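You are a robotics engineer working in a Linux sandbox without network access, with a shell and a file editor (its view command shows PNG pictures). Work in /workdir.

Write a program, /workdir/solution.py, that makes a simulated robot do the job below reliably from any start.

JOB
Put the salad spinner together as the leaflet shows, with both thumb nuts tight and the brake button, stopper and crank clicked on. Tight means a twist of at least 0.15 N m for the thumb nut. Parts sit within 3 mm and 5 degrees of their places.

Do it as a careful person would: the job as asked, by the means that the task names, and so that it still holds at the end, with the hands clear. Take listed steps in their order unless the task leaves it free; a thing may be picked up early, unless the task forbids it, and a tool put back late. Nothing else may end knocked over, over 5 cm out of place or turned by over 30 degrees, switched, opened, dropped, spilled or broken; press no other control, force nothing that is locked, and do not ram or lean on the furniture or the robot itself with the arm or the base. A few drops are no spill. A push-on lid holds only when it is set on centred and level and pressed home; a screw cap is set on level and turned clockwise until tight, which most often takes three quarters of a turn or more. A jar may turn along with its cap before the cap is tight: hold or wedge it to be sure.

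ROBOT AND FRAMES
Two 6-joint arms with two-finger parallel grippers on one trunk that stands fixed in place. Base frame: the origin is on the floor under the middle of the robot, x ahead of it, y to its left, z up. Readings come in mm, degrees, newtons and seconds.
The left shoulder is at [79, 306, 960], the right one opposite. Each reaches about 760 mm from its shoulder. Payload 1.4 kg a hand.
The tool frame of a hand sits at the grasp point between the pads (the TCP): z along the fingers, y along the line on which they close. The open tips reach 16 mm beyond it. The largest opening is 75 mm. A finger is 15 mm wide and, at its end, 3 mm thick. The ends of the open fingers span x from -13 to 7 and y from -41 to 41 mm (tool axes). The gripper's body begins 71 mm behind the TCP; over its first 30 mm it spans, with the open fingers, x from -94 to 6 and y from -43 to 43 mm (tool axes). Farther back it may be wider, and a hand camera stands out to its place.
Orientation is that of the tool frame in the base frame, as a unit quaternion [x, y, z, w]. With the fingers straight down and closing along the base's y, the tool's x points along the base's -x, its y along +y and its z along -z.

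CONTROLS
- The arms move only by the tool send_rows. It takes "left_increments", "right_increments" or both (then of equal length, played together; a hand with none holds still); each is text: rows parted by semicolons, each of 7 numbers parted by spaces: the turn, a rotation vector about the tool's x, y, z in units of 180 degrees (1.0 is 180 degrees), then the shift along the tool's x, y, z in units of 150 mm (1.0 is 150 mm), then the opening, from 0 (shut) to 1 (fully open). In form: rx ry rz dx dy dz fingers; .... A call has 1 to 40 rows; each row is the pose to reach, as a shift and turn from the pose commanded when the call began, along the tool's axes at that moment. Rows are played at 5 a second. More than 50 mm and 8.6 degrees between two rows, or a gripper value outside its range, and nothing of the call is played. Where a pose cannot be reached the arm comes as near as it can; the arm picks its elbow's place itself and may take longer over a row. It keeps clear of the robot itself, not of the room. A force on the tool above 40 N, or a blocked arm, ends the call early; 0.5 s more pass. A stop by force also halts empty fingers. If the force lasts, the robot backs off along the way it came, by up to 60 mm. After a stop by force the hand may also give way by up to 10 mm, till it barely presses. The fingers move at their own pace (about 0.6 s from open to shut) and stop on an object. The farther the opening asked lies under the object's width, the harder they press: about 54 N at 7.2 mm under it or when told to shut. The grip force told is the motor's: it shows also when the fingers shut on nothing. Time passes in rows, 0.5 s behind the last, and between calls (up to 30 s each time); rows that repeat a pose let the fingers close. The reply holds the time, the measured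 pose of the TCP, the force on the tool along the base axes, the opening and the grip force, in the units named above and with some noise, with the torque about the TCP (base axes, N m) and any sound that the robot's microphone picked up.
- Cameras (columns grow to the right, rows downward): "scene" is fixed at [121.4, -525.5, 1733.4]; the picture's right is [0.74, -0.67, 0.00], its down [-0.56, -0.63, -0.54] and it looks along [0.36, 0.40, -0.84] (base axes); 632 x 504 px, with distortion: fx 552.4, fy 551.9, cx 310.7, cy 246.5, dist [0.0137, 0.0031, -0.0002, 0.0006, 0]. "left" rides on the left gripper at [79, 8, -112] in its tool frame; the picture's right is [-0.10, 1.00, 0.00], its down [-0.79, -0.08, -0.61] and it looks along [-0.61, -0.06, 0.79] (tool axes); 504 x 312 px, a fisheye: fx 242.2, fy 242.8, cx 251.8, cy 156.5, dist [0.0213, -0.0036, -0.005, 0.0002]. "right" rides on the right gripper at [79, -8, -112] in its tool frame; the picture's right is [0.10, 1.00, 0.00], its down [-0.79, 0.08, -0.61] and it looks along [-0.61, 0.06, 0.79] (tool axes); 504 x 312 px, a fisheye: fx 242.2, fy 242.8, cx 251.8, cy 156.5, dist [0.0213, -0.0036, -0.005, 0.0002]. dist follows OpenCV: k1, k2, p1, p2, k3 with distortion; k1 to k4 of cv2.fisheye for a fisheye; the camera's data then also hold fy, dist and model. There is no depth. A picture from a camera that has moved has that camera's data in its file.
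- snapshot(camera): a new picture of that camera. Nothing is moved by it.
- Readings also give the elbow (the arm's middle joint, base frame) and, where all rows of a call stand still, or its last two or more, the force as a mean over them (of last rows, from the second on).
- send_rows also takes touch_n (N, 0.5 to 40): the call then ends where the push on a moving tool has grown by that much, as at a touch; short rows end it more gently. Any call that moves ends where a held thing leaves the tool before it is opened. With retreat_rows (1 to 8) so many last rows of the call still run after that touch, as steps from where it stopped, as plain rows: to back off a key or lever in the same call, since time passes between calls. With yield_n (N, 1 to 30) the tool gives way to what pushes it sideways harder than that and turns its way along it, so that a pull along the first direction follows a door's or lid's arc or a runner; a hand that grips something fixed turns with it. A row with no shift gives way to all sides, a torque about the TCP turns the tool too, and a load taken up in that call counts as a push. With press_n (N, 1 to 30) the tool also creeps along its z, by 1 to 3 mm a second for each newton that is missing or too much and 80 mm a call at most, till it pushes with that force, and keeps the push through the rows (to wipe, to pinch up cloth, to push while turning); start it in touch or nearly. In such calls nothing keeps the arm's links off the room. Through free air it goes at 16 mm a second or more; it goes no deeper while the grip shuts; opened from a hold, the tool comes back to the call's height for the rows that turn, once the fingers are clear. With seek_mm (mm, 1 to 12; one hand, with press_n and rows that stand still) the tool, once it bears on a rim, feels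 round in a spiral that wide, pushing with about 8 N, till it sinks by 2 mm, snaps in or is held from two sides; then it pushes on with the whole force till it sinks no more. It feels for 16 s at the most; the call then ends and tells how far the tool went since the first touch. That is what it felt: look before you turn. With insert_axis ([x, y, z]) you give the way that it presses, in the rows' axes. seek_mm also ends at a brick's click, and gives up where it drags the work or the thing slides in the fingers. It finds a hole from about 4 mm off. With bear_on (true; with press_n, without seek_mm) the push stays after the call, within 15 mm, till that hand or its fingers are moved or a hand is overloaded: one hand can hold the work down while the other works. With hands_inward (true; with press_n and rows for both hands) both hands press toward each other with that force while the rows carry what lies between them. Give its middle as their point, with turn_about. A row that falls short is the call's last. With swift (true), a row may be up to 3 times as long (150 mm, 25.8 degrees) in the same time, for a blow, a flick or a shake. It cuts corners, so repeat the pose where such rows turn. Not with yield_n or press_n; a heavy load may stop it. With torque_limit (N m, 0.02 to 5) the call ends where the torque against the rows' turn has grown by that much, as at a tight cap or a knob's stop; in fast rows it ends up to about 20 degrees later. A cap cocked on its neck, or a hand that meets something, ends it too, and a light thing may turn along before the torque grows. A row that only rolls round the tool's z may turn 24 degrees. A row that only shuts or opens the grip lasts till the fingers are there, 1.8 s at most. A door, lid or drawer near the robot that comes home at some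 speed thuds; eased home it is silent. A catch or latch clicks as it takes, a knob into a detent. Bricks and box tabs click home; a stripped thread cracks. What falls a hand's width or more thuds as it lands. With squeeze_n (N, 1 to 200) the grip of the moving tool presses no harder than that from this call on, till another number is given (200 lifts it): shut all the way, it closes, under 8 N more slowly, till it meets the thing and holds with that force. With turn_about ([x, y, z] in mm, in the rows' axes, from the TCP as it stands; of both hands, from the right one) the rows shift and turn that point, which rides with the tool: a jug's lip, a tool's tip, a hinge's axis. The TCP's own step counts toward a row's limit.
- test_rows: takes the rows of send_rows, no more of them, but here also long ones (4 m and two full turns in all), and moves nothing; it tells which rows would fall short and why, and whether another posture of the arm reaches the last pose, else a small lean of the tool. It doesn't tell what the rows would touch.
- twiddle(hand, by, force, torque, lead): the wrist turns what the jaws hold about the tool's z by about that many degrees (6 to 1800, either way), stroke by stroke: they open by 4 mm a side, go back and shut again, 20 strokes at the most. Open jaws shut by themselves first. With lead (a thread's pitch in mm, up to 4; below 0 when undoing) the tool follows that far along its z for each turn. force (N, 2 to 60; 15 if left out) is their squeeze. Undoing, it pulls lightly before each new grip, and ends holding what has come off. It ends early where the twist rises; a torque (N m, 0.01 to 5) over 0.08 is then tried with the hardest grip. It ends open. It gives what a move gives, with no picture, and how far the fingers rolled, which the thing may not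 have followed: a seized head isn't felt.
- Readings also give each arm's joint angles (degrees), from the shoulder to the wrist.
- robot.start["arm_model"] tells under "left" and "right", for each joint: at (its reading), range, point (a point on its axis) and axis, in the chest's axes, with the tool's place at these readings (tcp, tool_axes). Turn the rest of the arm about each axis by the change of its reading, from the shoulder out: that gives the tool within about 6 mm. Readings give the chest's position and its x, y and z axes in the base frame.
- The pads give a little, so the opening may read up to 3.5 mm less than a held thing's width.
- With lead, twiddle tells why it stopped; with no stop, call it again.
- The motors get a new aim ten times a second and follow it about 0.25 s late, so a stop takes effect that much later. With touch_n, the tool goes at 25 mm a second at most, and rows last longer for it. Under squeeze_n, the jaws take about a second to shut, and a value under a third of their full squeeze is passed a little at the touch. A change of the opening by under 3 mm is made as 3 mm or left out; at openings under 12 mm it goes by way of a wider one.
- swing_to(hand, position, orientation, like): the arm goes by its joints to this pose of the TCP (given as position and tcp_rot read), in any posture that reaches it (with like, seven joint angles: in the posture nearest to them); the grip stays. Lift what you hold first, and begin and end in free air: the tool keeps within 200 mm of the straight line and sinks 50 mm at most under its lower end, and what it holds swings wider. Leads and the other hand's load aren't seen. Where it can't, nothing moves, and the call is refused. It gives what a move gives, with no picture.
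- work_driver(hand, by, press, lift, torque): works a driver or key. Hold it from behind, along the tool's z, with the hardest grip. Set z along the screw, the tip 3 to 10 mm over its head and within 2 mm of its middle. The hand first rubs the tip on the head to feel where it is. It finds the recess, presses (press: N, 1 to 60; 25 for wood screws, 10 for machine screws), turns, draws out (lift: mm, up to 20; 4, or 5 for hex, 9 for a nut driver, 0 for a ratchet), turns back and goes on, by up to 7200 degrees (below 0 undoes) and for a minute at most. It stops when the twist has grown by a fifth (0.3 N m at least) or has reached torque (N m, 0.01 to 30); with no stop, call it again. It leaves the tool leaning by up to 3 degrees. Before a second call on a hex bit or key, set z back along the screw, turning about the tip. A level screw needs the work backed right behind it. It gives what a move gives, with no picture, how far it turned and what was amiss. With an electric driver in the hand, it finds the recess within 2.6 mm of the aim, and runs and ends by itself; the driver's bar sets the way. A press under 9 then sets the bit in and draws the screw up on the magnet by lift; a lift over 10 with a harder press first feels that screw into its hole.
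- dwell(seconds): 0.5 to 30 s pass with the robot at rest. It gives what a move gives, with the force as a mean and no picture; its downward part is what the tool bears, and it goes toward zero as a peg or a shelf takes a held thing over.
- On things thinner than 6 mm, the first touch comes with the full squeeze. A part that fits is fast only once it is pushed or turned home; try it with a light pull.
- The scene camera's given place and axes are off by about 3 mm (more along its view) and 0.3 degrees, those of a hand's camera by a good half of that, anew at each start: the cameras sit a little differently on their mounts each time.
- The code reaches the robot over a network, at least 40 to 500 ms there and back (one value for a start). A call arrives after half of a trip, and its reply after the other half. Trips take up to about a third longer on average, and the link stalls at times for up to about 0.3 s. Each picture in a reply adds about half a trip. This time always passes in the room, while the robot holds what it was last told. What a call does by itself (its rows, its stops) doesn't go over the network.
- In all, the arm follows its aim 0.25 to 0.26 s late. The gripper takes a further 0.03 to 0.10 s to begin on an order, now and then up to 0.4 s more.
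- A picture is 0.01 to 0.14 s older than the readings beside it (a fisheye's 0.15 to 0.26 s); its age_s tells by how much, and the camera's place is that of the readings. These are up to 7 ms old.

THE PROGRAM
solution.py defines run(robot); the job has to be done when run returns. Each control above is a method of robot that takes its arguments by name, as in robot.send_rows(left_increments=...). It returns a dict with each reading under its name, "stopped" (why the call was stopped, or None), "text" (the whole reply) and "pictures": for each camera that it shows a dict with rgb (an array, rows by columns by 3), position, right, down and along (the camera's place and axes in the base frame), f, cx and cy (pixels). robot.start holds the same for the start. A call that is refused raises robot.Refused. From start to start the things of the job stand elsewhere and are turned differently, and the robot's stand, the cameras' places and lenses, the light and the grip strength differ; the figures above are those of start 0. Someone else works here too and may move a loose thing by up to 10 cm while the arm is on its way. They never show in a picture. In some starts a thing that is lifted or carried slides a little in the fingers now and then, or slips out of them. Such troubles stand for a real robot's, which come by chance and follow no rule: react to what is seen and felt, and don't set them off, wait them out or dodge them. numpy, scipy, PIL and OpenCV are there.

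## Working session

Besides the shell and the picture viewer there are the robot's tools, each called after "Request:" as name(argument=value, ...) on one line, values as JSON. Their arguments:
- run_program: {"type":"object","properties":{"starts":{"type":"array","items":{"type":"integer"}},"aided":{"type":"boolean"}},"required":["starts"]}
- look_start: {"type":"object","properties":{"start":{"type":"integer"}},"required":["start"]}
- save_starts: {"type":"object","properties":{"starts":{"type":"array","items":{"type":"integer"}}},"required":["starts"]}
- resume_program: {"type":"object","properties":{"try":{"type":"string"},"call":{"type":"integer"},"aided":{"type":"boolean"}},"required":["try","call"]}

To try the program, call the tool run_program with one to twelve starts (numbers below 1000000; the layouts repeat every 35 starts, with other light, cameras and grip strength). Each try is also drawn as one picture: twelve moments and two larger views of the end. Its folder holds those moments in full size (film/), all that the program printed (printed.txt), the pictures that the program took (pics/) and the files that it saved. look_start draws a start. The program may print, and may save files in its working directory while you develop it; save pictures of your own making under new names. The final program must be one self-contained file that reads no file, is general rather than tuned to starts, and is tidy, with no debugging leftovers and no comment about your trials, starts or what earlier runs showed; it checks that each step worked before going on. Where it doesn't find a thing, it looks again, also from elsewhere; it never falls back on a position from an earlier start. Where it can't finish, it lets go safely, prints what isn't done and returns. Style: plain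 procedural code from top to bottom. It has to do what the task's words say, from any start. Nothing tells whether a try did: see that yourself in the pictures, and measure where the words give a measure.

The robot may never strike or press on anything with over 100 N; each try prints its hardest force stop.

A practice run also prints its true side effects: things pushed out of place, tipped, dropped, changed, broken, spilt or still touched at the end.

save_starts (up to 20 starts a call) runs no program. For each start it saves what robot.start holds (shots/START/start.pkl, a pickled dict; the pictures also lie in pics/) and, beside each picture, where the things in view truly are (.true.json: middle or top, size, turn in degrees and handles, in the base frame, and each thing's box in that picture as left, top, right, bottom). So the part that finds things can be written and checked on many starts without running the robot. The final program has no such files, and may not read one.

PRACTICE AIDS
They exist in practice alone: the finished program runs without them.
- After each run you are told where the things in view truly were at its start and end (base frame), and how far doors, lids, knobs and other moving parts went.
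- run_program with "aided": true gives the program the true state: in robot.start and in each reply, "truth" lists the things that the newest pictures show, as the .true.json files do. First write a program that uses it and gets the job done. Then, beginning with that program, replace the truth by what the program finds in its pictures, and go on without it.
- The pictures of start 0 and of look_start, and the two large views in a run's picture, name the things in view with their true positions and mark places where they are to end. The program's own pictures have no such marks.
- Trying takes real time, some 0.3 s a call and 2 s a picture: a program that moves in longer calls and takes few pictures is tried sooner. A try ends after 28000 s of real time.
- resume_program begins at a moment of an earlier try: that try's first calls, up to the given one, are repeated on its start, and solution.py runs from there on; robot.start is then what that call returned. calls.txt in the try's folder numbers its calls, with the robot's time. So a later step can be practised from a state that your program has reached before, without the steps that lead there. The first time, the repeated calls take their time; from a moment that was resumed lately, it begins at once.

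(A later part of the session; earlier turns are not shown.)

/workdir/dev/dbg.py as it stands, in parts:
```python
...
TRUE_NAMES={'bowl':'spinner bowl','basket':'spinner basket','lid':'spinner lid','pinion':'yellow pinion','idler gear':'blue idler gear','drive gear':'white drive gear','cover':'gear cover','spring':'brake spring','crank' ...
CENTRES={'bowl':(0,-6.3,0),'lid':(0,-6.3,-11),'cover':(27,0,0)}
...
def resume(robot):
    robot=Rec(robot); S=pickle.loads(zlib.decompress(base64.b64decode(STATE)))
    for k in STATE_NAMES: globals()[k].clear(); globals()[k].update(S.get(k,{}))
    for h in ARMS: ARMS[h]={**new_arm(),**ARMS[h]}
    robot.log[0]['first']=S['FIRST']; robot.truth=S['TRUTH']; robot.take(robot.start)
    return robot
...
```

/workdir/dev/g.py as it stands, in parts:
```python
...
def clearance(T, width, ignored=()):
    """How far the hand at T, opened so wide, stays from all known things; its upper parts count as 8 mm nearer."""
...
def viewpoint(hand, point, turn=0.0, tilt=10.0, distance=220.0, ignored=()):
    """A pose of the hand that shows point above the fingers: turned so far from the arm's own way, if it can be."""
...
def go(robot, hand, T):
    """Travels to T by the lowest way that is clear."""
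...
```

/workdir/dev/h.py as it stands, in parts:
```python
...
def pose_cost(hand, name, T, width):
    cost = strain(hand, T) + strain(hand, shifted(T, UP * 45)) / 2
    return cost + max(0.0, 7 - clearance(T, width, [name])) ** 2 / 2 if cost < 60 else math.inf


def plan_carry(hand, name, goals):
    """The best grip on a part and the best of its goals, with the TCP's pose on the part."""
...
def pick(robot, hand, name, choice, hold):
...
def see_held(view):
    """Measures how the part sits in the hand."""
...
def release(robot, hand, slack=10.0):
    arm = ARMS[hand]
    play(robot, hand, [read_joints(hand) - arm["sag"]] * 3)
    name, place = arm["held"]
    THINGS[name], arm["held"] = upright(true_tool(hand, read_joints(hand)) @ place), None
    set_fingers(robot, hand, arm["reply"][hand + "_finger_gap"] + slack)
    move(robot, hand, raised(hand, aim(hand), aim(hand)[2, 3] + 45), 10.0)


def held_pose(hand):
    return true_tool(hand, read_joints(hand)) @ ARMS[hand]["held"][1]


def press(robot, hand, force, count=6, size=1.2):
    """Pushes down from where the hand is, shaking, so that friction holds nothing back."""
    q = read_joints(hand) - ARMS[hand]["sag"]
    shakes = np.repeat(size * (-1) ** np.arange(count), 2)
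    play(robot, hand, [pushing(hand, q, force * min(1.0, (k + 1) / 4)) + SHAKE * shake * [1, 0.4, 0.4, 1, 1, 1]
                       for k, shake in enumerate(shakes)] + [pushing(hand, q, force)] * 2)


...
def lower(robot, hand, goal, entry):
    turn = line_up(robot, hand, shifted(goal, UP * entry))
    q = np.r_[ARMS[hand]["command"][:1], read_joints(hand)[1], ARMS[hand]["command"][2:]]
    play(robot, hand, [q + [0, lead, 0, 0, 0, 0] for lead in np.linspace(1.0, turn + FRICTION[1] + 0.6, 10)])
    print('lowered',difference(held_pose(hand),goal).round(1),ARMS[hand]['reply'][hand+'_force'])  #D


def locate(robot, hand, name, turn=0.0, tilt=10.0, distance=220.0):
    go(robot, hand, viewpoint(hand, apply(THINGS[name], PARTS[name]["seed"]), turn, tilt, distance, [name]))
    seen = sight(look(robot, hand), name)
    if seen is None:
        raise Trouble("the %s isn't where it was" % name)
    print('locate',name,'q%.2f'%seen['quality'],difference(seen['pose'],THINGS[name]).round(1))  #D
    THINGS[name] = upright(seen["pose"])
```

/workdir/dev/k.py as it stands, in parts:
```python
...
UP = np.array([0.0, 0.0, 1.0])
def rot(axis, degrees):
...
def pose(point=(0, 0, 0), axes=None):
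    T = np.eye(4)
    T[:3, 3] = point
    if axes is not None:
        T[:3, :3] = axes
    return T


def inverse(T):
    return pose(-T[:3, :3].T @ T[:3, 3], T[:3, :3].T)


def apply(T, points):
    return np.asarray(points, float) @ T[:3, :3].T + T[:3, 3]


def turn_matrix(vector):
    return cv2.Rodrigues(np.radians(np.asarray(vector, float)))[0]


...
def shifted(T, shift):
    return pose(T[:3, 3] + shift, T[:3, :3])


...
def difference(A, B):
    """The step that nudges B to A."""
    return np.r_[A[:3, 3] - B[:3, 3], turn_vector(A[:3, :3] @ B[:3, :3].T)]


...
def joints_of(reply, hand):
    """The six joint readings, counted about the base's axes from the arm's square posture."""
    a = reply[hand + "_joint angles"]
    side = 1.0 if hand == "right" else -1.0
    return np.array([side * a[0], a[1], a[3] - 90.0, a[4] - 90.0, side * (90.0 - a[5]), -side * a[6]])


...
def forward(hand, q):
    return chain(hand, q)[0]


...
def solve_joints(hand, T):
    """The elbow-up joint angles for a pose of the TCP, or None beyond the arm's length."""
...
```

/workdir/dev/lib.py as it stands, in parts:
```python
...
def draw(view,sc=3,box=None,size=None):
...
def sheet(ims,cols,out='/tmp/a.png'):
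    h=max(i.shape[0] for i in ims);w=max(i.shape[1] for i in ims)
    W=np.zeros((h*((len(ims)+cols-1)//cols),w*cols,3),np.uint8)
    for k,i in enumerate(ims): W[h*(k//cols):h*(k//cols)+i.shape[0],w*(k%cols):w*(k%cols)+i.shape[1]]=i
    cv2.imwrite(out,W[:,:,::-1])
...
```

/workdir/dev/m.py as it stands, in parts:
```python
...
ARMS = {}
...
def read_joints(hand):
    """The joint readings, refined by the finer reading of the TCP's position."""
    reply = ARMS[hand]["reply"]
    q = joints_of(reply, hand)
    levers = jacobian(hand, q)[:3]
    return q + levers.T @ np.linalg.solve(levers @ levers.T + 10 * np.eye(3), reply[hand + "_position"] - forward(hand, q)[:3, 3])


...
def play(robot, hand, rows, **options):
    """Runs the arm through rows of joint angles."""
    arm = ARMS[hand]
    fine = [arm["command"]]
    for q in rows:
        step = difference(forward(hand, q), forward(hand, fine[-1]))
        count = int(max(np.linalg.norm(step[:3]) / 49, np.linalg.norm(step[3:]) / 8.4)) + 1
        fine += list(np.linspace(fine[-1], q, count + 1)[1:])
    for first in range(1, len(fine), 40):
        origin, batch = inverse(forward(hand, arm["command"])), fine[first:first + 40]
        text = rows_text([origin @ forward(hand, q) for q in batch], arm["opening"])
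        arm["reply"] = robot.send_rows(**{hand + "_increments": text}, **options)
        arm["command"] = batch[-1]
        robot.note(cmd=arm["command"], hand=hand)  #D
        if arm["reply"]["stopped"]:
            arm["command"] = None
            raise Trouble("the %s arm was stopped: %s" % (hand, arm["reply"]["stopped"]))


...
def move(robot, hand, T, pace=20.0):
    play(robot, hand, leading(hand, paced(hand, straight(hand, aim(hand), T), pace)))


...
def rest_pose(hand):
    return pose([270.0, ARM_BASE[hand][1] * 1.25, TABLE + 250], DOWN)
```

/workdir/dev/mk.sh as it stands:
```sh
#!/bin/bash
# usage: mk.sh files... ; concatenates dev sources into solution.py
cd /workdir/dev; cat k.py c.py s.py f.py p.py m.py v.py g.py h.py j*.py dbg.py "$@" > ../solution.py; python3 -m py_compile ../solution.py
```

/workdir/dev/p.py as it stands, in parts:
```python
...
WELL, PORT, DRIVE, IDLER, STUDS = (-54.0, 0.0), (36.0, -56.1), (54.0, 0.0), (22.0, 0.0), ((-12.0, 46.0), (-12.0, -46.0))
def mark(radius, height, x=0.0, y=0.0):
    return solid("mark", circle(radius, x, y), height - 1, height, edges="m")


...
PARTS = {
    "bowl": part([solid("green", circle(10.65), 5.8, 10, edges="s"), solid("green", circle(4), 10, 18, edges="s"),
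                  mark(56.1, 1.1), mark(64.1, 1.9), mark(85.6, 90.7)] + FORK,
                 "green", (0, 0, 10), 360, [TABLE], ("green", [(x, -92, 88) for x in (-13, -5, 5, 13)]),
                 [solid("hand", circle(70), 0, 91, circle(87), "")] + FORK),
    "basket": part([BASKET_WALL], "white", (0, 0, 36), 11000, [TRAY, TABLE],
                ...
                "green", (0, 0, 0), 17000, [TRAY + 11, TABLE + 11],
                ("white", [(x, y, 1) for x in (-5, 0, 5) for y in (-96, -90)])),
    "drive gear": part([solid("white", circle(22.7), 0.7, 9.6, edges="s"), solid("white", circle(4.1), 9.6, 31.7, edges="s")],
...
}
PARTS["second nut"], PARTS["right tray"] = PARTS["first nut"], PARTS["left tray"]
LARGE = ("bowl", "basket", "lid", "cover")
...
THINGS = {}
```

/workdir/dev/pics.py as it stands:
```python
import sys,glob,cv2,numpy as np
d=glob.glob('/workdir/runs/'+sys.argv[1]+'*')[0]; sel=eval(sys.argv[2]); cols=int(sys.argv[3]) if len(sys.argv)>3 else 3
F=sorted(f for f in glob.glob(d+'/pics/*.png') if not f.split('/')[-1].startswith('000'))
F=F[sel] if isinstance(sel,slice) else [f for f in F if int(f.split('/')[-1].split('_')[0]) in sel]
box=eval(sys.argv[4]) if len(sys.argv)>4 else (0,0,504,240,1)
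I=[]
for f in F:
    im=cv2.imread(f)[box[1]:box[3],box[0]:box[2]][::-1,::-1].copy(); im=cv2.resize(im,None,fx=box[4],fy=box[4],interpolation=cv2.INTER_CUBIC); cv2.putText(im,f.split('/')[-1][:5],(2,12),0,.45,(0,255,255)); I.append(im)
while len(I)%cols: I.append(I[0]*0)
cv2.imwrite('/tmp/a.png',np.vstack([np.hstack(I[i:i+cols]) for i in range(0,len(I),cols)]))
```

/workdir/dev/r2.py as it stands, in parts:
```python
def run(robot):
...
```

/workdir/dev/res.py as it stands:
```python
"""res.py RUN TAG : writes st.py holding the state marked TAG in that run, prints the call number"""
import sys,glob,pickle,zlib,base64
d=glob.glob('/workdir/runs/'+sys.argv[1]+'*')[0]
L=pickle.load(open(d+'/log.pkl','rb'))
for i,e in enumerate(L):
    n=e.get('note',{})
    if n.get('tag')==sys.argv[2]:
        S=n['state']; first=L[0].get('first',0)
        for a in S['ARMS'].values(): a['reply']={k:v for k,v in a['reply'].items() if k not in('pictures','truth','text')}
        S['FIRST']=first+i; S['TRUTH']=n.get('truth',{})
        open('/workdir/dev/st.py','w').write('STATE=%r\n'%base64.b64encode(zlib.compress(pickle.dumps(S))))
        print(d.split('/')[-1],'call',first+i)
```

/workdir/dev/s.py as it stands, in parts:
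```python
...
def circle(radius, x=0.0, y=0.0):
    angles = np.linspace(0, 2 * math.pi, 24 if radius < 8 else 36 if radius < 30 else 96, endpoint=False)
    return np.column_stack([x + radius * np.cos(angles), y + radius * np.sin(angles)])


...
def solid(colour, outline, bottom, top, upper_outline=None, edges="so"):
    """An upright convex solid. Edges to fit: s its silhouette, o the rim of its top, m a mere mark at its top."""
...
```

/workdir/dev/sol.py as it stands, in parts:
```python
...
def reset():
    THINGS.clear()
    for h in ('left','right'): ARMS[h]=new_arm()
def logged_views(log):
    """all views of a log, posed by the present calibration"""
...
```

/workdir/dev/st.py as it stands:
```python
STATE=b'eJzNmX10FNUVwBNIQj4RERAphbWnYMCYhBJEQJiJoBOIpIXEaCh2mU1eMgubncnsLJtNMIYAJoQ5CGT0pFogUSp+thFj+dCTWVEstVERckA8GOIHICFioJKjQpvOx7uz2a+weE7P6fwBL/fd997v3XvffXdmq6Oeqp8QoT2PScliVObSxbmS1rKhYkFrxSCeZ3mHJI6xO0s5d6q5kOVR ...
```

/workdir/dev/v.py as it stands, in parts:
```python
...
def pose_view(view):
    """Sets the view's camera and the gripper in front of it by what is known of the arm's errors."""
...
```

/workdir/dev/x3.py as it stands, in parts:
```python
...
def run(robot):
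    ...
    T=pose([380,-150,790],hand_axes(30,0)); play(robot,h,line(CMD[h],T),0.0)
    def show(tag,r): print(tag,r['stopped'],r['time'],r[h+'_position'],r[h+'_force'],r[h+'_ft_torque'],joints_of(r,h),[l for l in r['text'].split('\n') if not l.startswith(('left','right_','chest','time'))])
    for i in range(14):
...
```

View /tmp/a.png

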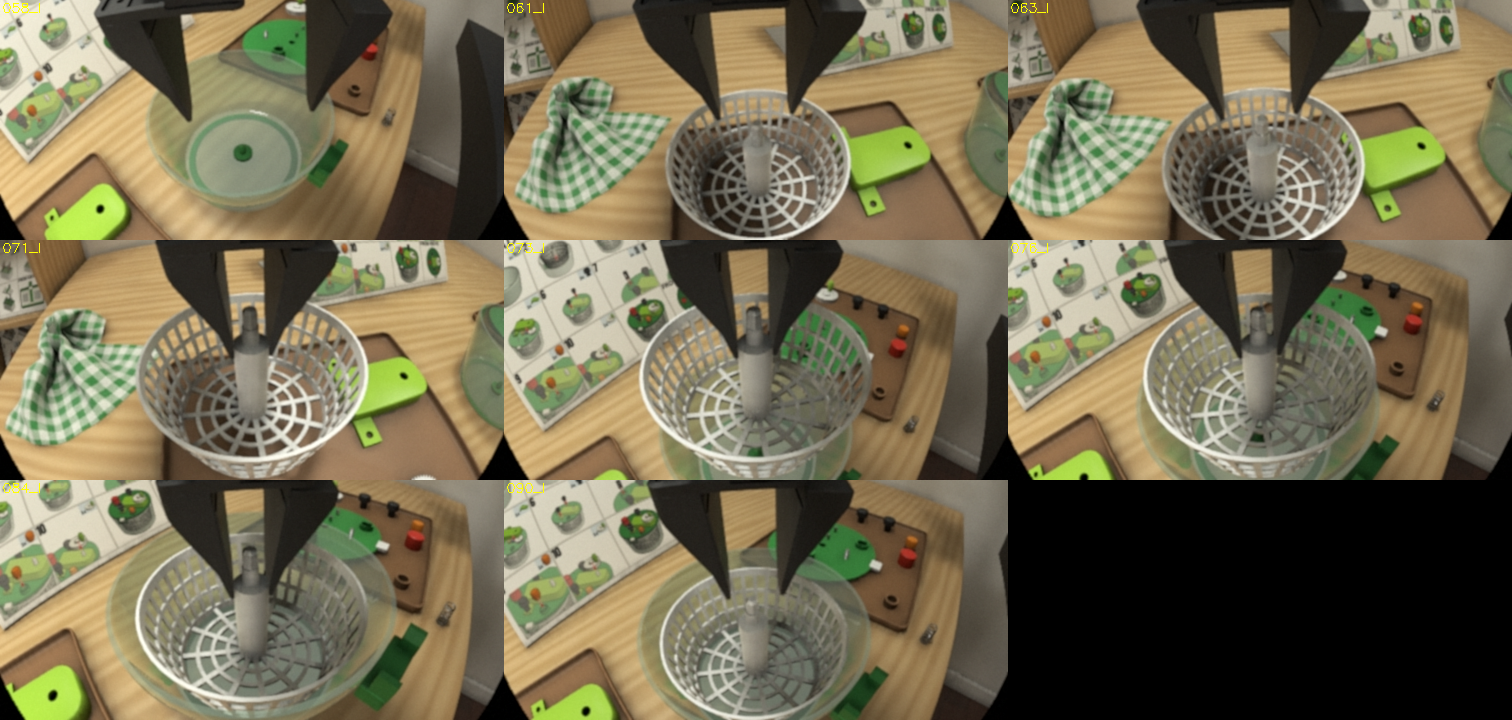

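```bash
cd /workdir/dev; cat > dry.py <<'E'
"""dry run of a run file against a perfect fake robot: python3 dry.py st.py r2.py"""
from sol import *
class Fake:
    class Refused(Exception): pass
    def __init__(s):
        s.q={h:ARMS[h]['command'] if ARMS[h]['command'] is not None else solve_joints(h,rest_pose(h)) for h in ARMS}; s.gap={h:75. for h in ARMS}; s.t=0; s.start=s.reply()
    def reply(s):
        r=dict(stopped=None,time=s.t,text='')
        for h,q in s.q.items():
            q=q+[0,.17,.17,0,0,0]; side=1 if h=='right' else -1
            r[h+'_joint angles']=[side*q[0],q[1],0,q[2]+90,q[3]+90,90-side*q[4],-side*q[5]]; r[h+'_position']=list(forward(h,q)[:3,3]); r[h+'_finger_gap']=s.gap[h]; r[h+'_force']=[0,0,0]; r[h+'_ft_torque']=[0,0,0]
        return r
    def send_rows(s,**k):
        for h in ARMS:
            if h+'_increments' in k:
                rows=[np.array(r.split(),float) for r in k[h+'_increments'].split(';')]; r=rows[-1]; s.t+=.5+.2*len(rows)
                s.q[h]=solve_joints(h,forward(h,s.q[h])@pose(r[3:6]*150,turn_matrix(r[:3]*180))); s.gap[h]=max(20,r[6]*75)
        return s.reply()
    def swing_to(s,hand,position,orientation):
        s.q[hand]=solve_joints(hand,pose(position,Rotation.from_quat(orientation).as_matrix())); return s.reply()
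def look(robot,hand): return pose_view(dict(side=hand,joints=read_joints(hand),gap=20))
def sighting(view,name,guess,spread,reaches=None): return dict(pose=guess,covariance=np.eye(6),quality=1.,view=view,name=name)
def sight(view,name,shift=6): return sighting(view,name,THINGS[name],0)
def tell(*a): pass
def versus(*a): pass
if __name__=='__main__':
    for f in sys.argv[1:]: exec(compile(open(f).read(),f,'exec'))
    S=pickle.loads(zlib.decompress(base64.b64decode(STATE)))
    for h in ARMS: ARMS[h].update(S['ARMS'][h])
    def print(*a):
        if 'Trace' in str(a[0]) or 'plan' in str(a[0]) or 'File' in str(a[0]): builtins.print(*a)
    def finish(r): builtins.print('dry done')
    run(Fake())
E
python3 - <<'E'
s=open('h.py').read()
s=s.replace('''    go(robot, hand, viewpoint(hand, apply(THINGS[name], PARTS[name]["seed"]), turn, tilt, distance, [name]))''','''    point = apply(THINGS[name], (0, -20, 60) if name == "bowl" else PARTS[name]["seed"])
    go(robot, hand, viewpoint(hand, point, turn, tilt, distance, [name, "basket"] if name == "bowl" else [name]))''')
s=s.replace("clearance(T, width, [name])",'clearance(T, width, [name, "bowl"] if name == "basket" else [name])')
open('h.py','w').write(s)
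E
python3 dry.py st.py r2.py;  ./mk.sh st.py r2.py
```

```text
Traceback (most recent call last):
  File "/workdir/dev/dry.py", line 33, in <module>
    run(Fake())
    ~~~^^^^^^^^
  File "r2.py", line 2, in run
    robot = resume(robot)
  File "dbg.py", line 52, in resume
    robot=Rec(robot); S=pickle.loads(zlib.decompress(base64.b64decode(STATE)))
                                                                      ^^^^^
NameError: name 'STATE' is not defined. Did you mean: 'SHAKE'?
```

```bash
cd /workdir/dev; sed -i "s/^from sol import \*/exec(open('\/workdir\/dev\/sol.py').read())/" dry.py; python3 dry.py st.py r2.py;  ./mk.sh st.py r2.py
```

```text
plan lid cost 0.9 q [ 11.  40.   8. -58.   2.  13.] [ 41.  43. -18. -35.  -3. -27.] tilt 8
dry done
```

Request:
resume_program(try="013_start33", call=72, aided=true)

```text
start 33: the program ran to its end; ended at 206 s after 32 calls; force stops 0; side effects: none; picture: runs/017_start33/film.png
truly, at the start (base frame, mm): spinner bowl middle [386.0, -59.0, 790.0], turned -95.0 degrees; spinner basket middle [460.0, 267.0, 792.0], turned -91.0 degrees; spinner lid middle [449.0, -284.0, 758.0], turned -85.0 degrees; yellow pinion middle [335.0, 304.0, 755.0], turned -91.0 degrees; blue idler gear middle [334.0, 234.0, 755.0], turned -91.0 degrees; white drive gear middle [332.0, 149.0, 766.0], turned -91.0 degrees; gear cover middle [458.0, 125.0, 753.0], turned -91.0 degrees; brake spring middle [257.0, -209.0, 753.0], turned -109.0 degrees; thumb nut middle [445.0, -431.0, 758.0], turned -85.0 degrees; thumb nut middle [387.0, -435.0, 758.0], turned -85.0 degrees; crank wheel middle [518.0, -424.0, 761.0], turned -85.0 degrees; brake button middle [325.0, -345.0, 754.0], turned -85.0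 degrees; rinse stopper middle [330.0, -402.0, 754.0], turned -85.0 degrees; second spinner tray middle [425.0, -332.0, 747.0], turned -85.0 degrees; first spinner tray middle [413.0, 208.0, 748.0], turned -91.0 degrees
truly, at the end (base frame, mm): spinner bowl middle [386.0, -59.0, 790.0], turned -95.0 degrees; spinner basket middle [391.0, -60.0, 798.0], turned -127.0 degrees; spinner lid middle [385.0, -59.0, 838.0], turned -95.0 degrees; yellow pinion middle [335.0, 304.0, 755.0], turned -91.0 degrees; blue idler gear middle [334.0, 234.0, 755.0], turned -91.0 degrees; white drive gear middle [332.0, 149.0, 766.0], turned -91.0 degrees; gear cover middle [458.0, 125.0, 753.0], turned -91.0 degrees; brake spring middle [257.0, -209.0, 753.0], turned -109.0 degrees; thumb nut middle [445.0, -431.0, 758.0], turned -85.0 degrees; thumb nut middle [387.0, -435.0, 758.0], turned -85.0 degrees; crank wheel middle [518.0, -424.0, 761.0], turned -85.0 degrees; brake button middle [325.0, -345.0, 754.0], turned -85.0 degrees; rinse stopper middle [330.0, -402.0, 754.0], turned -85.0 degrees; second spinner tray middle [425.0, -332.0, 747.0], turned -85.0 degrees; first spinner tray middle [413.0, 208.0, 748.0], turned -91.0 degrees; green napkin middle [571.0, 508.0, 757.0], its own corners [[652.0, 569.0, 741.0], [596.0, 468.0, 741.0], [578.0, 362.0, 741.0], [459.0, 589.0, 741.0]], 40% lying open
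== lid call 104 t 205.6
```

```bash
cd /workdir/dev; cat ../runs/017_start33/out.txt; python3 pics.py 017 "slice(0,9)" 3
```

```text
locate bowl q0.78 [-0.4  1.5  0.6  0.1  0.6 -0.1]
plan lid cost 0.9 q [ 11.  40.   9. -57.   4.  27.] [ 41.  44. -18. -35.  -1. -13.] tilt 8
pick look lid q0.79 [-0.2  2.2  0.7  0.1 -0.1  0.3]
pick look lid q0.81 [-0.2  0.5  0.1 -0.1  0.  -0.1]
landed [-1.  -1.8  0.1 -0.2  0.3 -0.1]
  arrive [ 0.1 -0.2 -0.4]
gap 21.1 moved [-0.  -0.3 -0.5  0.   0.  -0.1]
held lid q0.73 [ 0.1  0.  -0.6 -0.2  0.1  0. ] sd [0.1 0.1 0.1 0.1 0.1 0.1]
  true lid [445.0, -284.0, 802.0] yaw -85.0 tilt 1 [786.0, 817.0]
== lid held call 83 t 155.3
held lid q0.68 [-0.1  0.1  0.1  0.2  0.1  0.3] sd [0.1 0.1 0.1 0.1 0.1 0.1]
bowl None
  true lid [381.0, -57.0, 893.0] yaw -95.0 tilt 1 [877.0, 909.0]
held lid q0.66 [ 0.2  0.1 -0.  -0.  -0.2 -0.3] sd [0.1 0.1 0.1 0.1 0.1 0.1]
bowl None
  true lid [382.0, -58.0, 863.0] yaw -95.0 tilt 0 [848.0, 878.0]
  true bowl [386.0, -59.0, 790.0] yaw -95.0 tilt 0 [740.0, 841.0]
  arrive [-0.9  0.9 -3. ]
  off [ 0.38 -1.42] [-3.3 -0.7  0.3 -0.1]
  off [ 0.42 -1.79] [-3.1 -0.6  0.4 -0. ]
  off [ 0.06 -0.79] [-3.3 -0.4  0.4  0. ]
  off [ 0.3 -0.3] [-3.4 -0.5  0.3 -0. ]
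lowered [-2.3 -0.6  8.6 -0.5  0.9 -0. ] [-1.7, -1.0, 0.0]
  true lid [383.0, -60.0, 844.0] yaw -95.0 tilt 1 [827.0, 861.0]
  true bowl [385.0, -59.0, 790.0] yaw -95.0 tilt 0 [740.0, 841.0]
  true basket [390.0, -60.0, 798.0] yaw -127.0 tilt 1 [748.0, 847.0]
pressed [-1.4  0.5  4.6 -0.4  0.9 -0. ] [0.1, -0.8, 1.3]
pressed [-1.2  0.9  4.3 -0.5  0.7  0. ] [0.9, -0.5, 2.3]
pressed [-1.5  1.3  4.2 -0.5  0.8 -0. ] [0.1, 1.3, 2.6]
pressed [-1.3  1.1  4.2 -0.4  0.7 -0. ] [0.3, 0.3, 3.8]
  true lid [385.0, -59.0, 839.0] yaw -95.0 tilt 1 [824.0, 854.0]
  true bowl [386.0, -59.0, 790.0] yaw -95.0 tilt 0 [740.0, 841.0]
  true basket [391.0, -60.0, 798.0] yaw -127.0 tilt 0 [750.0, 845.0]
  true lid [385.0, -59.0, 838.0] yaw -95.0 tilt 0 [824.0, 852.0]
  true bowl [386.0, -59.0, 790.0] yaw -95.0 tilt 0 [740.0, 841.0]
  true basket [391.0, -60.0, 798.0] yaw -127.0 tilt 0 [750.0, 845.0]
(0.7795031055900622, array([-0.5,  1.2,  3.3,  0.5,  0.1, -0.1]))
== lid call 104 t 205.6
```

View /tmp/a.png

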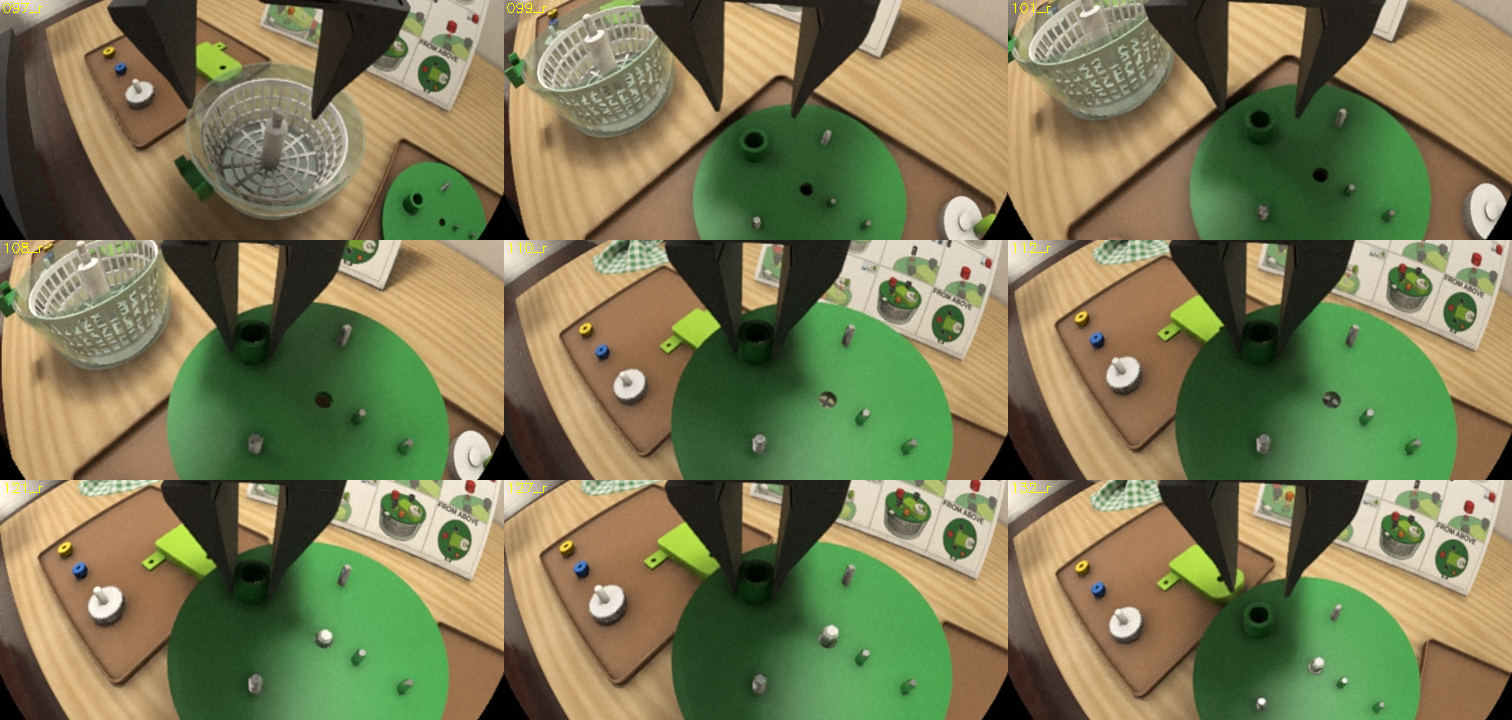

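```bash
cd /workdir/dev; python3 - <<'E'
s=open('p.py').read()
s=s.replace('''("white", [(x, y, 1) for x in (-5, 0, 5) for y in (-96, -90)])),''','''("white", [(x, y, 1) for x in (-5, 0, 5) for y in (-96, -90)])),''')
s=s.replace('''PARTS["second nut"], PARTS''','''PARTS["lid"]["bulk"][0] = solid("green", circle(87.6), -11, -4, edges="")
PARTS["second nut"], PARTS''')
open('p.py','w').write(s)
s=open('h.py').read()
s=s.replace('''clearance(T, width, [name, "bowl"] if name == "basket" else [name])''','''clearance(T, width, [name, "bowl"])''')
open('h.py','w').write(s)
E
cat > r2.py <<'E'
def put(robot,hand,name,seat,entry,force=5,turns=None,off=(0,0,0),n=3):
    goals=[THINGS['lid']@seat@pose(axes=rot('z',t)) for t in (turns if turns is not None else range(0,360,15))]
    choice,hold,goal=plan_carry(hand,name,goals); seat=inverse(THINGS['lid'])@goal
    pick(robot,hand,name,choice,hold); tell(robot,name); robot.mark(name+' held')
    place(robot,hand,name,seat,entry,force,off,n)
def place(robot,hand,name,seat,entry,force=5,off=(0,0,0),n=3):
    for h in (60,entry+14):
        go(robot,hand,shifted(THINGS['lid']@seat@inverse(ARMS[hand]['held'][1]),UP*h)) if h==60 else move(robot,hand,shifted(THINGS['lid']@seat@inverse(ARMS[hand]['held'][1]),UP*h))
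        v=look(robot,hand); see_held(v); s=sight(v,'lid'); print('lid',s and (round(s['quality'],2),difference(s['pose'],THINGS['lid']).round(1),np.sqrt(np.diag(s['covariance'])).round(2)))
        if s: THINGS['lid']=s['pose']
    goal=shifted(THINGS['lid']@seat,off)
    lower(robot,hand,goal,entry)
    look(robot,hand); tell(robot,name)
    for k in range(n):
        press(robot,hand,force); print('pressed',difference(held_pose(hand),goal).round(1),ARMS[hand]['reply'][hand+'_force'],ARMS[hand]['reply'].get('sound',''))
    release(robot,hand)
    v=look(robot,hand); tell(robot,name); s=sight(v,name); print(s and (s['quality'],difference(s['pose'],goal).round(1)))
    robot.mark(name)
E
cp r2.py x.py; cat > r2.py <<'E'
def run(robot):
    robot = resume(robot)
    try:
        hand='left'
        locate(robot,hand,'lid',0,10,220)
        put(robot,hand,'idler gear',pose(IDLER+(0.5,)),10)
        put(robot,hand,'drive gear',pose(DRIVE+(0.5,)),10)
    except Exception:
        print(traceback.format_exc()[-700:])
    finish(robot)
E
python3 res.py 017 lid; python3 dry.py st.py x.py r2.py;  ./mk.sh st.py x.py r2.py
```

```text
017_start33 call 104
plan idler gear cost 4.3 q [-14.  14.  56. -92.   1.  -1.] [-46.  47. -25. -38. -17. -46.] tilt 24
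plan drive gear cost 3.0 q [-32.  18.  46. -83.  13.  28.] [-52.  48. -29. -42.   1.   0.] tilt 24
dry done
```

Request:
resume_program(try="017_start33", call=104, aided=true)

```text
start 33: the program ran to its end; ended at 361 s after 62 calls; force stops 0; side effects: none; picture: runs/018_start33/film.png
truly, at the start (base frame, mm): spinner bowl middle [386.0, -59.0, 790.0], turned -95.0 degrees; spinner basket middle [460.0, 267.0, 792.0], turned -91.0 degrees; spinner lid middle [449.0, -284.0, 758.0], turned -85.0 degrees; yellow pinion middle [335.0, 304.0, 755.0], turned -91.0 degrees; blue idler gear middle [334.0, 234.0, 755.0], turned -91.0 degrees; white drive gear middle [332.0, 149.0, 766.0], turned -91.0 degrees; gear cover middle [458.0, 125.0, 753.0], turned -91.0 degrees; brake spring middle [257.0, -209.0, 753.0], turned -109.0 degrees; thumb nut middle [445.0, -431.0, 758.0], turned -85.0 degrees; thumb nut middle [387.0, -435.0, 758.0], turned -85.0 degrees; crank wheel middle [518.0, -424.0, 761.0], turned -85.0 degrees; brake button middle [325.0, -345.0, 754.0], turned -85.0 degrees; rinse stopper middle [330.0, -402.0, 754.0], turned -85.0 degrees; second spinner tray middle [425.0, -332.0, 747.0], turned -85.0 degrees; first spinner tray middle [413.0, 208.0, 748.0], turned -91.0 degrees
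truly, at the end (base frame, mm): spinner bowl middle [386.0, -59.0, 790.0], turned -95.0 degrees; spinner basket middle [391.0, -59.0, 798.0], turned -127.0 degrees; spinner lid middle [384.0, -59.0, 844.0], turned -87.0 degrees; yellow pinion middle [335.0, 304.0, 755.0], turned -91.0 degrees; blue idler gear middle [392.0, -80.0, 844.0], turned -129.0 degrees; white drive gear middle [377.0, -105.0, 862.0], turned -150.0 degrees; gear cover middle [458.0, 125.0, 753.0], turned -91.0 degrees; brake spring middle [257.0, -209.0, 753.0], turned -109.0 degrees; thumb nut middle [445.0, -431.0, 758.0], turned -85.0 degrees; thumb nut middle [387.0, -435.0, 758.0], turned -85.0 degrees; crank wheel middle [518.0, -424.0, 761.0], turned -85.0 degrees; brake button middle [325.0, -345.0, 754.0], turned -85.0 degrees; rinse stopper middle [330.0, -402.0, 754.0], turned -85.0 degrees; second spinner tray middle [425.0, -332.0, 747.0], turned -85.0 degrees; salad spinner leaflet middle [742.0, -30.0, 873.0], turned -83.0 degrees; first spinner tray middle [413.0, 207.0, 748.0], turned -91.0 degrees
== drive gear call 166 t 360.5
```

```bash
cd /workdir/dev; cat ../runs/018_start33/out.txt; python3 pics.py 018 "slice(0,16)" 5 "(152,30,352,190,1.5)"
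```

```text
locate lid q0.66 [ 7.3 -0.8  3.9 -0.6  1.8  9. ]
plan idler gear cost 2.4 q [-14.  14.  56. -92.   1.  -1.] [-47.  46. -23. -44.  -9. -22.] tilt 24
pick look idler gear q0.88 [ 2.9 -0.6 -0.7  0.   0.1 -0. ]
pick look idler gear q0.88 [-1.9  0.1  1.3  0.   0.  -0. ]
landed [-5.1  1.2 -3.8  0.5  1.1  0.1]
  arrive [ 0.8 -0.   1.2]
gap 17.3 moved [ 0.8  0.2  1.1 -0.   0.   0.1]
held idler gear q0.71 [-0.7  1.1  0.4  0.2  0.2 -0.1] sd [1.  0.4 0.7 1.2 1.2 0. ]
  true idler gear [334.0, 234.0, 805.0] yaw -92.0 tilt 1 [800.0, 811.0]
== idler gear held call 115 t 227.7
held idler gear q0.85 [-0.   0.2  0.3 -0.1  0.6  0.1] sd [0.4 1.  0.7 1.1 1.3 0. ]
lid (0.81, array([-0.8, -1.3, -0.3, -0.9,  1.9, -0.4]), array([0.09, 0.16, 0.16, 0.13, 0.14, 0.12]))
held idler gear q0.65 [ 0.1  0.   0.  -0.1  0.4  0. ] sd [0.5 1.4 0.9 1.  1.3 0. ]
lid (0.84, array([0.9, 0.7, 0.1, 0. , 0.1, 0.2]), array([0.06, 0.12, 0.1 , 0.1 , 0.08, 0.08]))
  arrive [ 1.2 -1.   0.4]
  off [-1.24  1.02] [-7.6  0.7  0.6 -0.1]
  off [ 0.56 -0.35] [-6.4  0.4  0.3 -0. ]
  off [ 0.38 -1.08] [-5.6  0.2  0.3 -0.1]
  off [-0.06 -0.01] [-6.   0.5  0.4 -0. ]
lowered [-1.2  0.9  3.3  0.6  0.6 -0. ] [0.0, 0.3, 1.6]
  true idler gear [397.0, -82.0, 851.0] yaw -148.0 tilt 2 [845.0, 856.0]
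pressed [-3.1  3.9 -0.6  1.3  1.2 -0. ] [1.1, -1.1, 4.1] 
pressed [-3.4  3.8 -0.7  1.3  1.1 -0.1] [1.2, -1.0, 5.8] 
pressed [-3.3  3.6 -0.8  1.3  1.1 -0.2] [1.6, -1.0, 5.4] 
  true idler gear [396.0, -80.0, 847.0] yaw -148.0 tilt 2 [842.0, 853.0]
None
== idler gear call 133 t 271.0
plan drive gear cost 4.4 q [-32.  18.  46. -83.  13.  28.] [-49.  53. -38. -37.  -4.  -7.] tilt 24
pick look drive gear q0.72 [ 8.6 -2.3 -4.6 -0.   0.  -0. ]
pick look drive gear q0.60 [ 3.2 -0.2 -1.8 -0.  -0.  -0. ]
landed [-5.   3.2  3.5  0.8  1.  -0.2]
  arrive [ 1.8 -1.2  3.5]
  arrive [ 1.9 -2.   3.3]
  arrive [ 4.3 -2.6  2.7]
gap 8.4 moved [ 4.7 -2.   3.  -0.3 -1.2 -0. ]
held drive gear q0.20 [ 0.5  0.  -0.6  0.3 -0.1 -0.1] sd [1.1 0.2 0.8 1.2 1.4 0. ]
  true drive gear [331.0, 151.0, 813.0] yaw -96.0 tilt 17 [792.0, 835.0]
== drive gear held call 144 t 298.7
held drive gear q0.25 [ 0.5  0.2 -0.3 -0.1 -0.2  0.1] sd [0.4 0.6 0.7 1.4 1.1 0. ]
lid (0.72, array([-2.5,  0.8,  0.1,  0.1, -0. , -0.9]), array([0.17, 0.19, 0.26, 0.2 , 0.23, 0.2 ]))
held drive gear q0.32 [-1.  -0.3  0.8  0.5  0.2 -0.2] sd [0.4 0.7 0.7 1.3 1.2 0. ]
lid (0.9, array([-0.5,  0.6, -0.2, -0. ,  0.1, -0.1]), array([0.13, 0.15, 0.14, 0.15, 0.16, 0.16]))
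  arrive [ -1.8   3.1 -10.1]
  arrive [-1.2  2.9 -6. ]
  arrive [-0.6  0.9 -3.6]
  off [ 0.41 -0.57] [-3.5  0.3  0.1 -0. ]
  off [ 0.77 -0.64] [-3.7  0.3  0.  -0. ]
  off [ 0.95 -0.52] [-4.1  0.3  0.1 -0.1]
  off [ 0.65 -1.32] [-5.   0.2  0.1 -0.1]
  off [ 0.92 -0.82] [-5.3  0.3  0.2 -0. ]
  off [ 0.15 -0.29] [-5.5  0.4  0.3  0.1]
lowered [-1.5  1.4  2.1  0.8  0.6 -0.1] [-1.4, 1.1, -0.1]
  true drive gear [391.0, -107.0, 870.0] yaw -155.0 tilt 17 [848.0, 893.0]
pressed [-4.4  4.8 -0.7  1.5  1.3  0. ] [0.1, -0.3, 2.4] 
pressed [-4.3  4.5 -1.2  1.4  1.2  0. ] [-1.9, 2.0, 3.4] 
pressed [-4.2  4.3 -1.3  1.4  1.2 -0. ] [-0.3, -0.5, 2.5] 
  true drive gear [377.0, -105.0, 862.0] yaw -150.0 tilt 17 [840.0, 884.0]
None
== drive gear call 166 t 360.5
```

View /tmp/a.png

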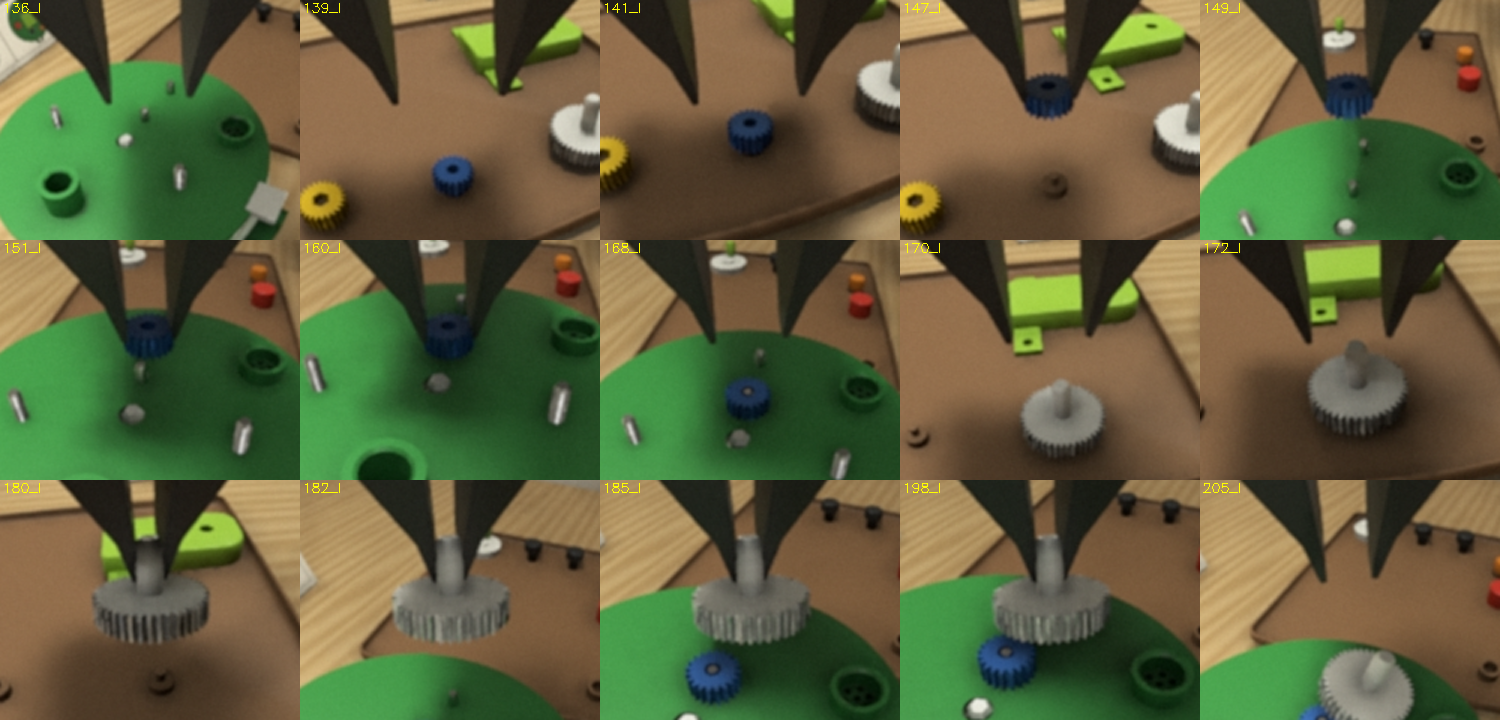

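```bash
cd /workdir/dev; cat >> sol.py <<'E'
def load_run(name):
    d=glob.glob('/workdir/runs/'+name+'*')[0]; L=pickle.load(open(d+'/log.pkl','rb'))
    S=next(e['note']['state'] for e in L if 'state' in e.get('note',{})); reset()
    for h in ARMS: ARMS[h].update(S['ARMS'][h])
    return L
def truth_pose(view,n):
    t=next((t for t in view['truth'] if t['name']==TRUE_NAMES.get(n,'thumb nut')),None)
    return t and pose(np.r_[t['centre'][:2],t['foot_top_z'][0]],rot('z',t['yaw']))@pose(-np.array(CENTRES.get(n,(0,0,0)),float))
E
cat > t18.py <<'E'
from sol import *
L=load_run('018'); print([t for t in L[0]['reply'].get('truth',[]) if 'lid' in t['name']]); V=logged_views(L); I=[]
for k,n in ((1,'idler gear'),(2,'idler gear'),(3,'idler gear'),(5,'idler gear'),(8,'drive gear'),(9,'drive gear'),(2,'pinion'),(1,'drive gear')):
    v=V[k]; T=truth_pose(v,n); s=sighting(v,n,T,[5,5,5,.3,.3,.01],(6,4,3,2,2)); print(k,n,round(s['quality'],2),difference(s['pose'],T).round(1)); I.append(draw(v,size=330))
sheet(I,4)
E
python3 t18.py
```

```text
[{'name': 'spinner lid', 'centre': [391.0, -60.0, 846.0], 'size': [175.0, 188.0, 28.0], 'yaw': -87.0, 'tilt': 2, 'foot_top_z': [829.0, 863.0]}]
1 idler gear 0.89 [ 0.3  0.4 -0.8  0.   0.1  0. ]
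2 idler gear 0.87 [-2.   0.6  0.9  0.   0.  -0. ]
3 idler gear 0.72 [-0.2  0.5  0.2 -0.  -0.   0. ]
5 idler gear 0.68 [ 0.2 -0.4  1.8  0.   0.   0. ]
8 drive gear 0.67 [ 6.1  0.3 -4.8  0.   0.   0. ]
9 drive gear 0.48 [ 1.3  0.7 -1.3 -0.  -0.  -0. ]
2 pinion 0.82 [ 4.2  1.6 -5.  -0.   0.  -0. ]
1 drive gear 0.62 [ 3.6 -1.8 -2.4  0.  -0.  -0. ]
```

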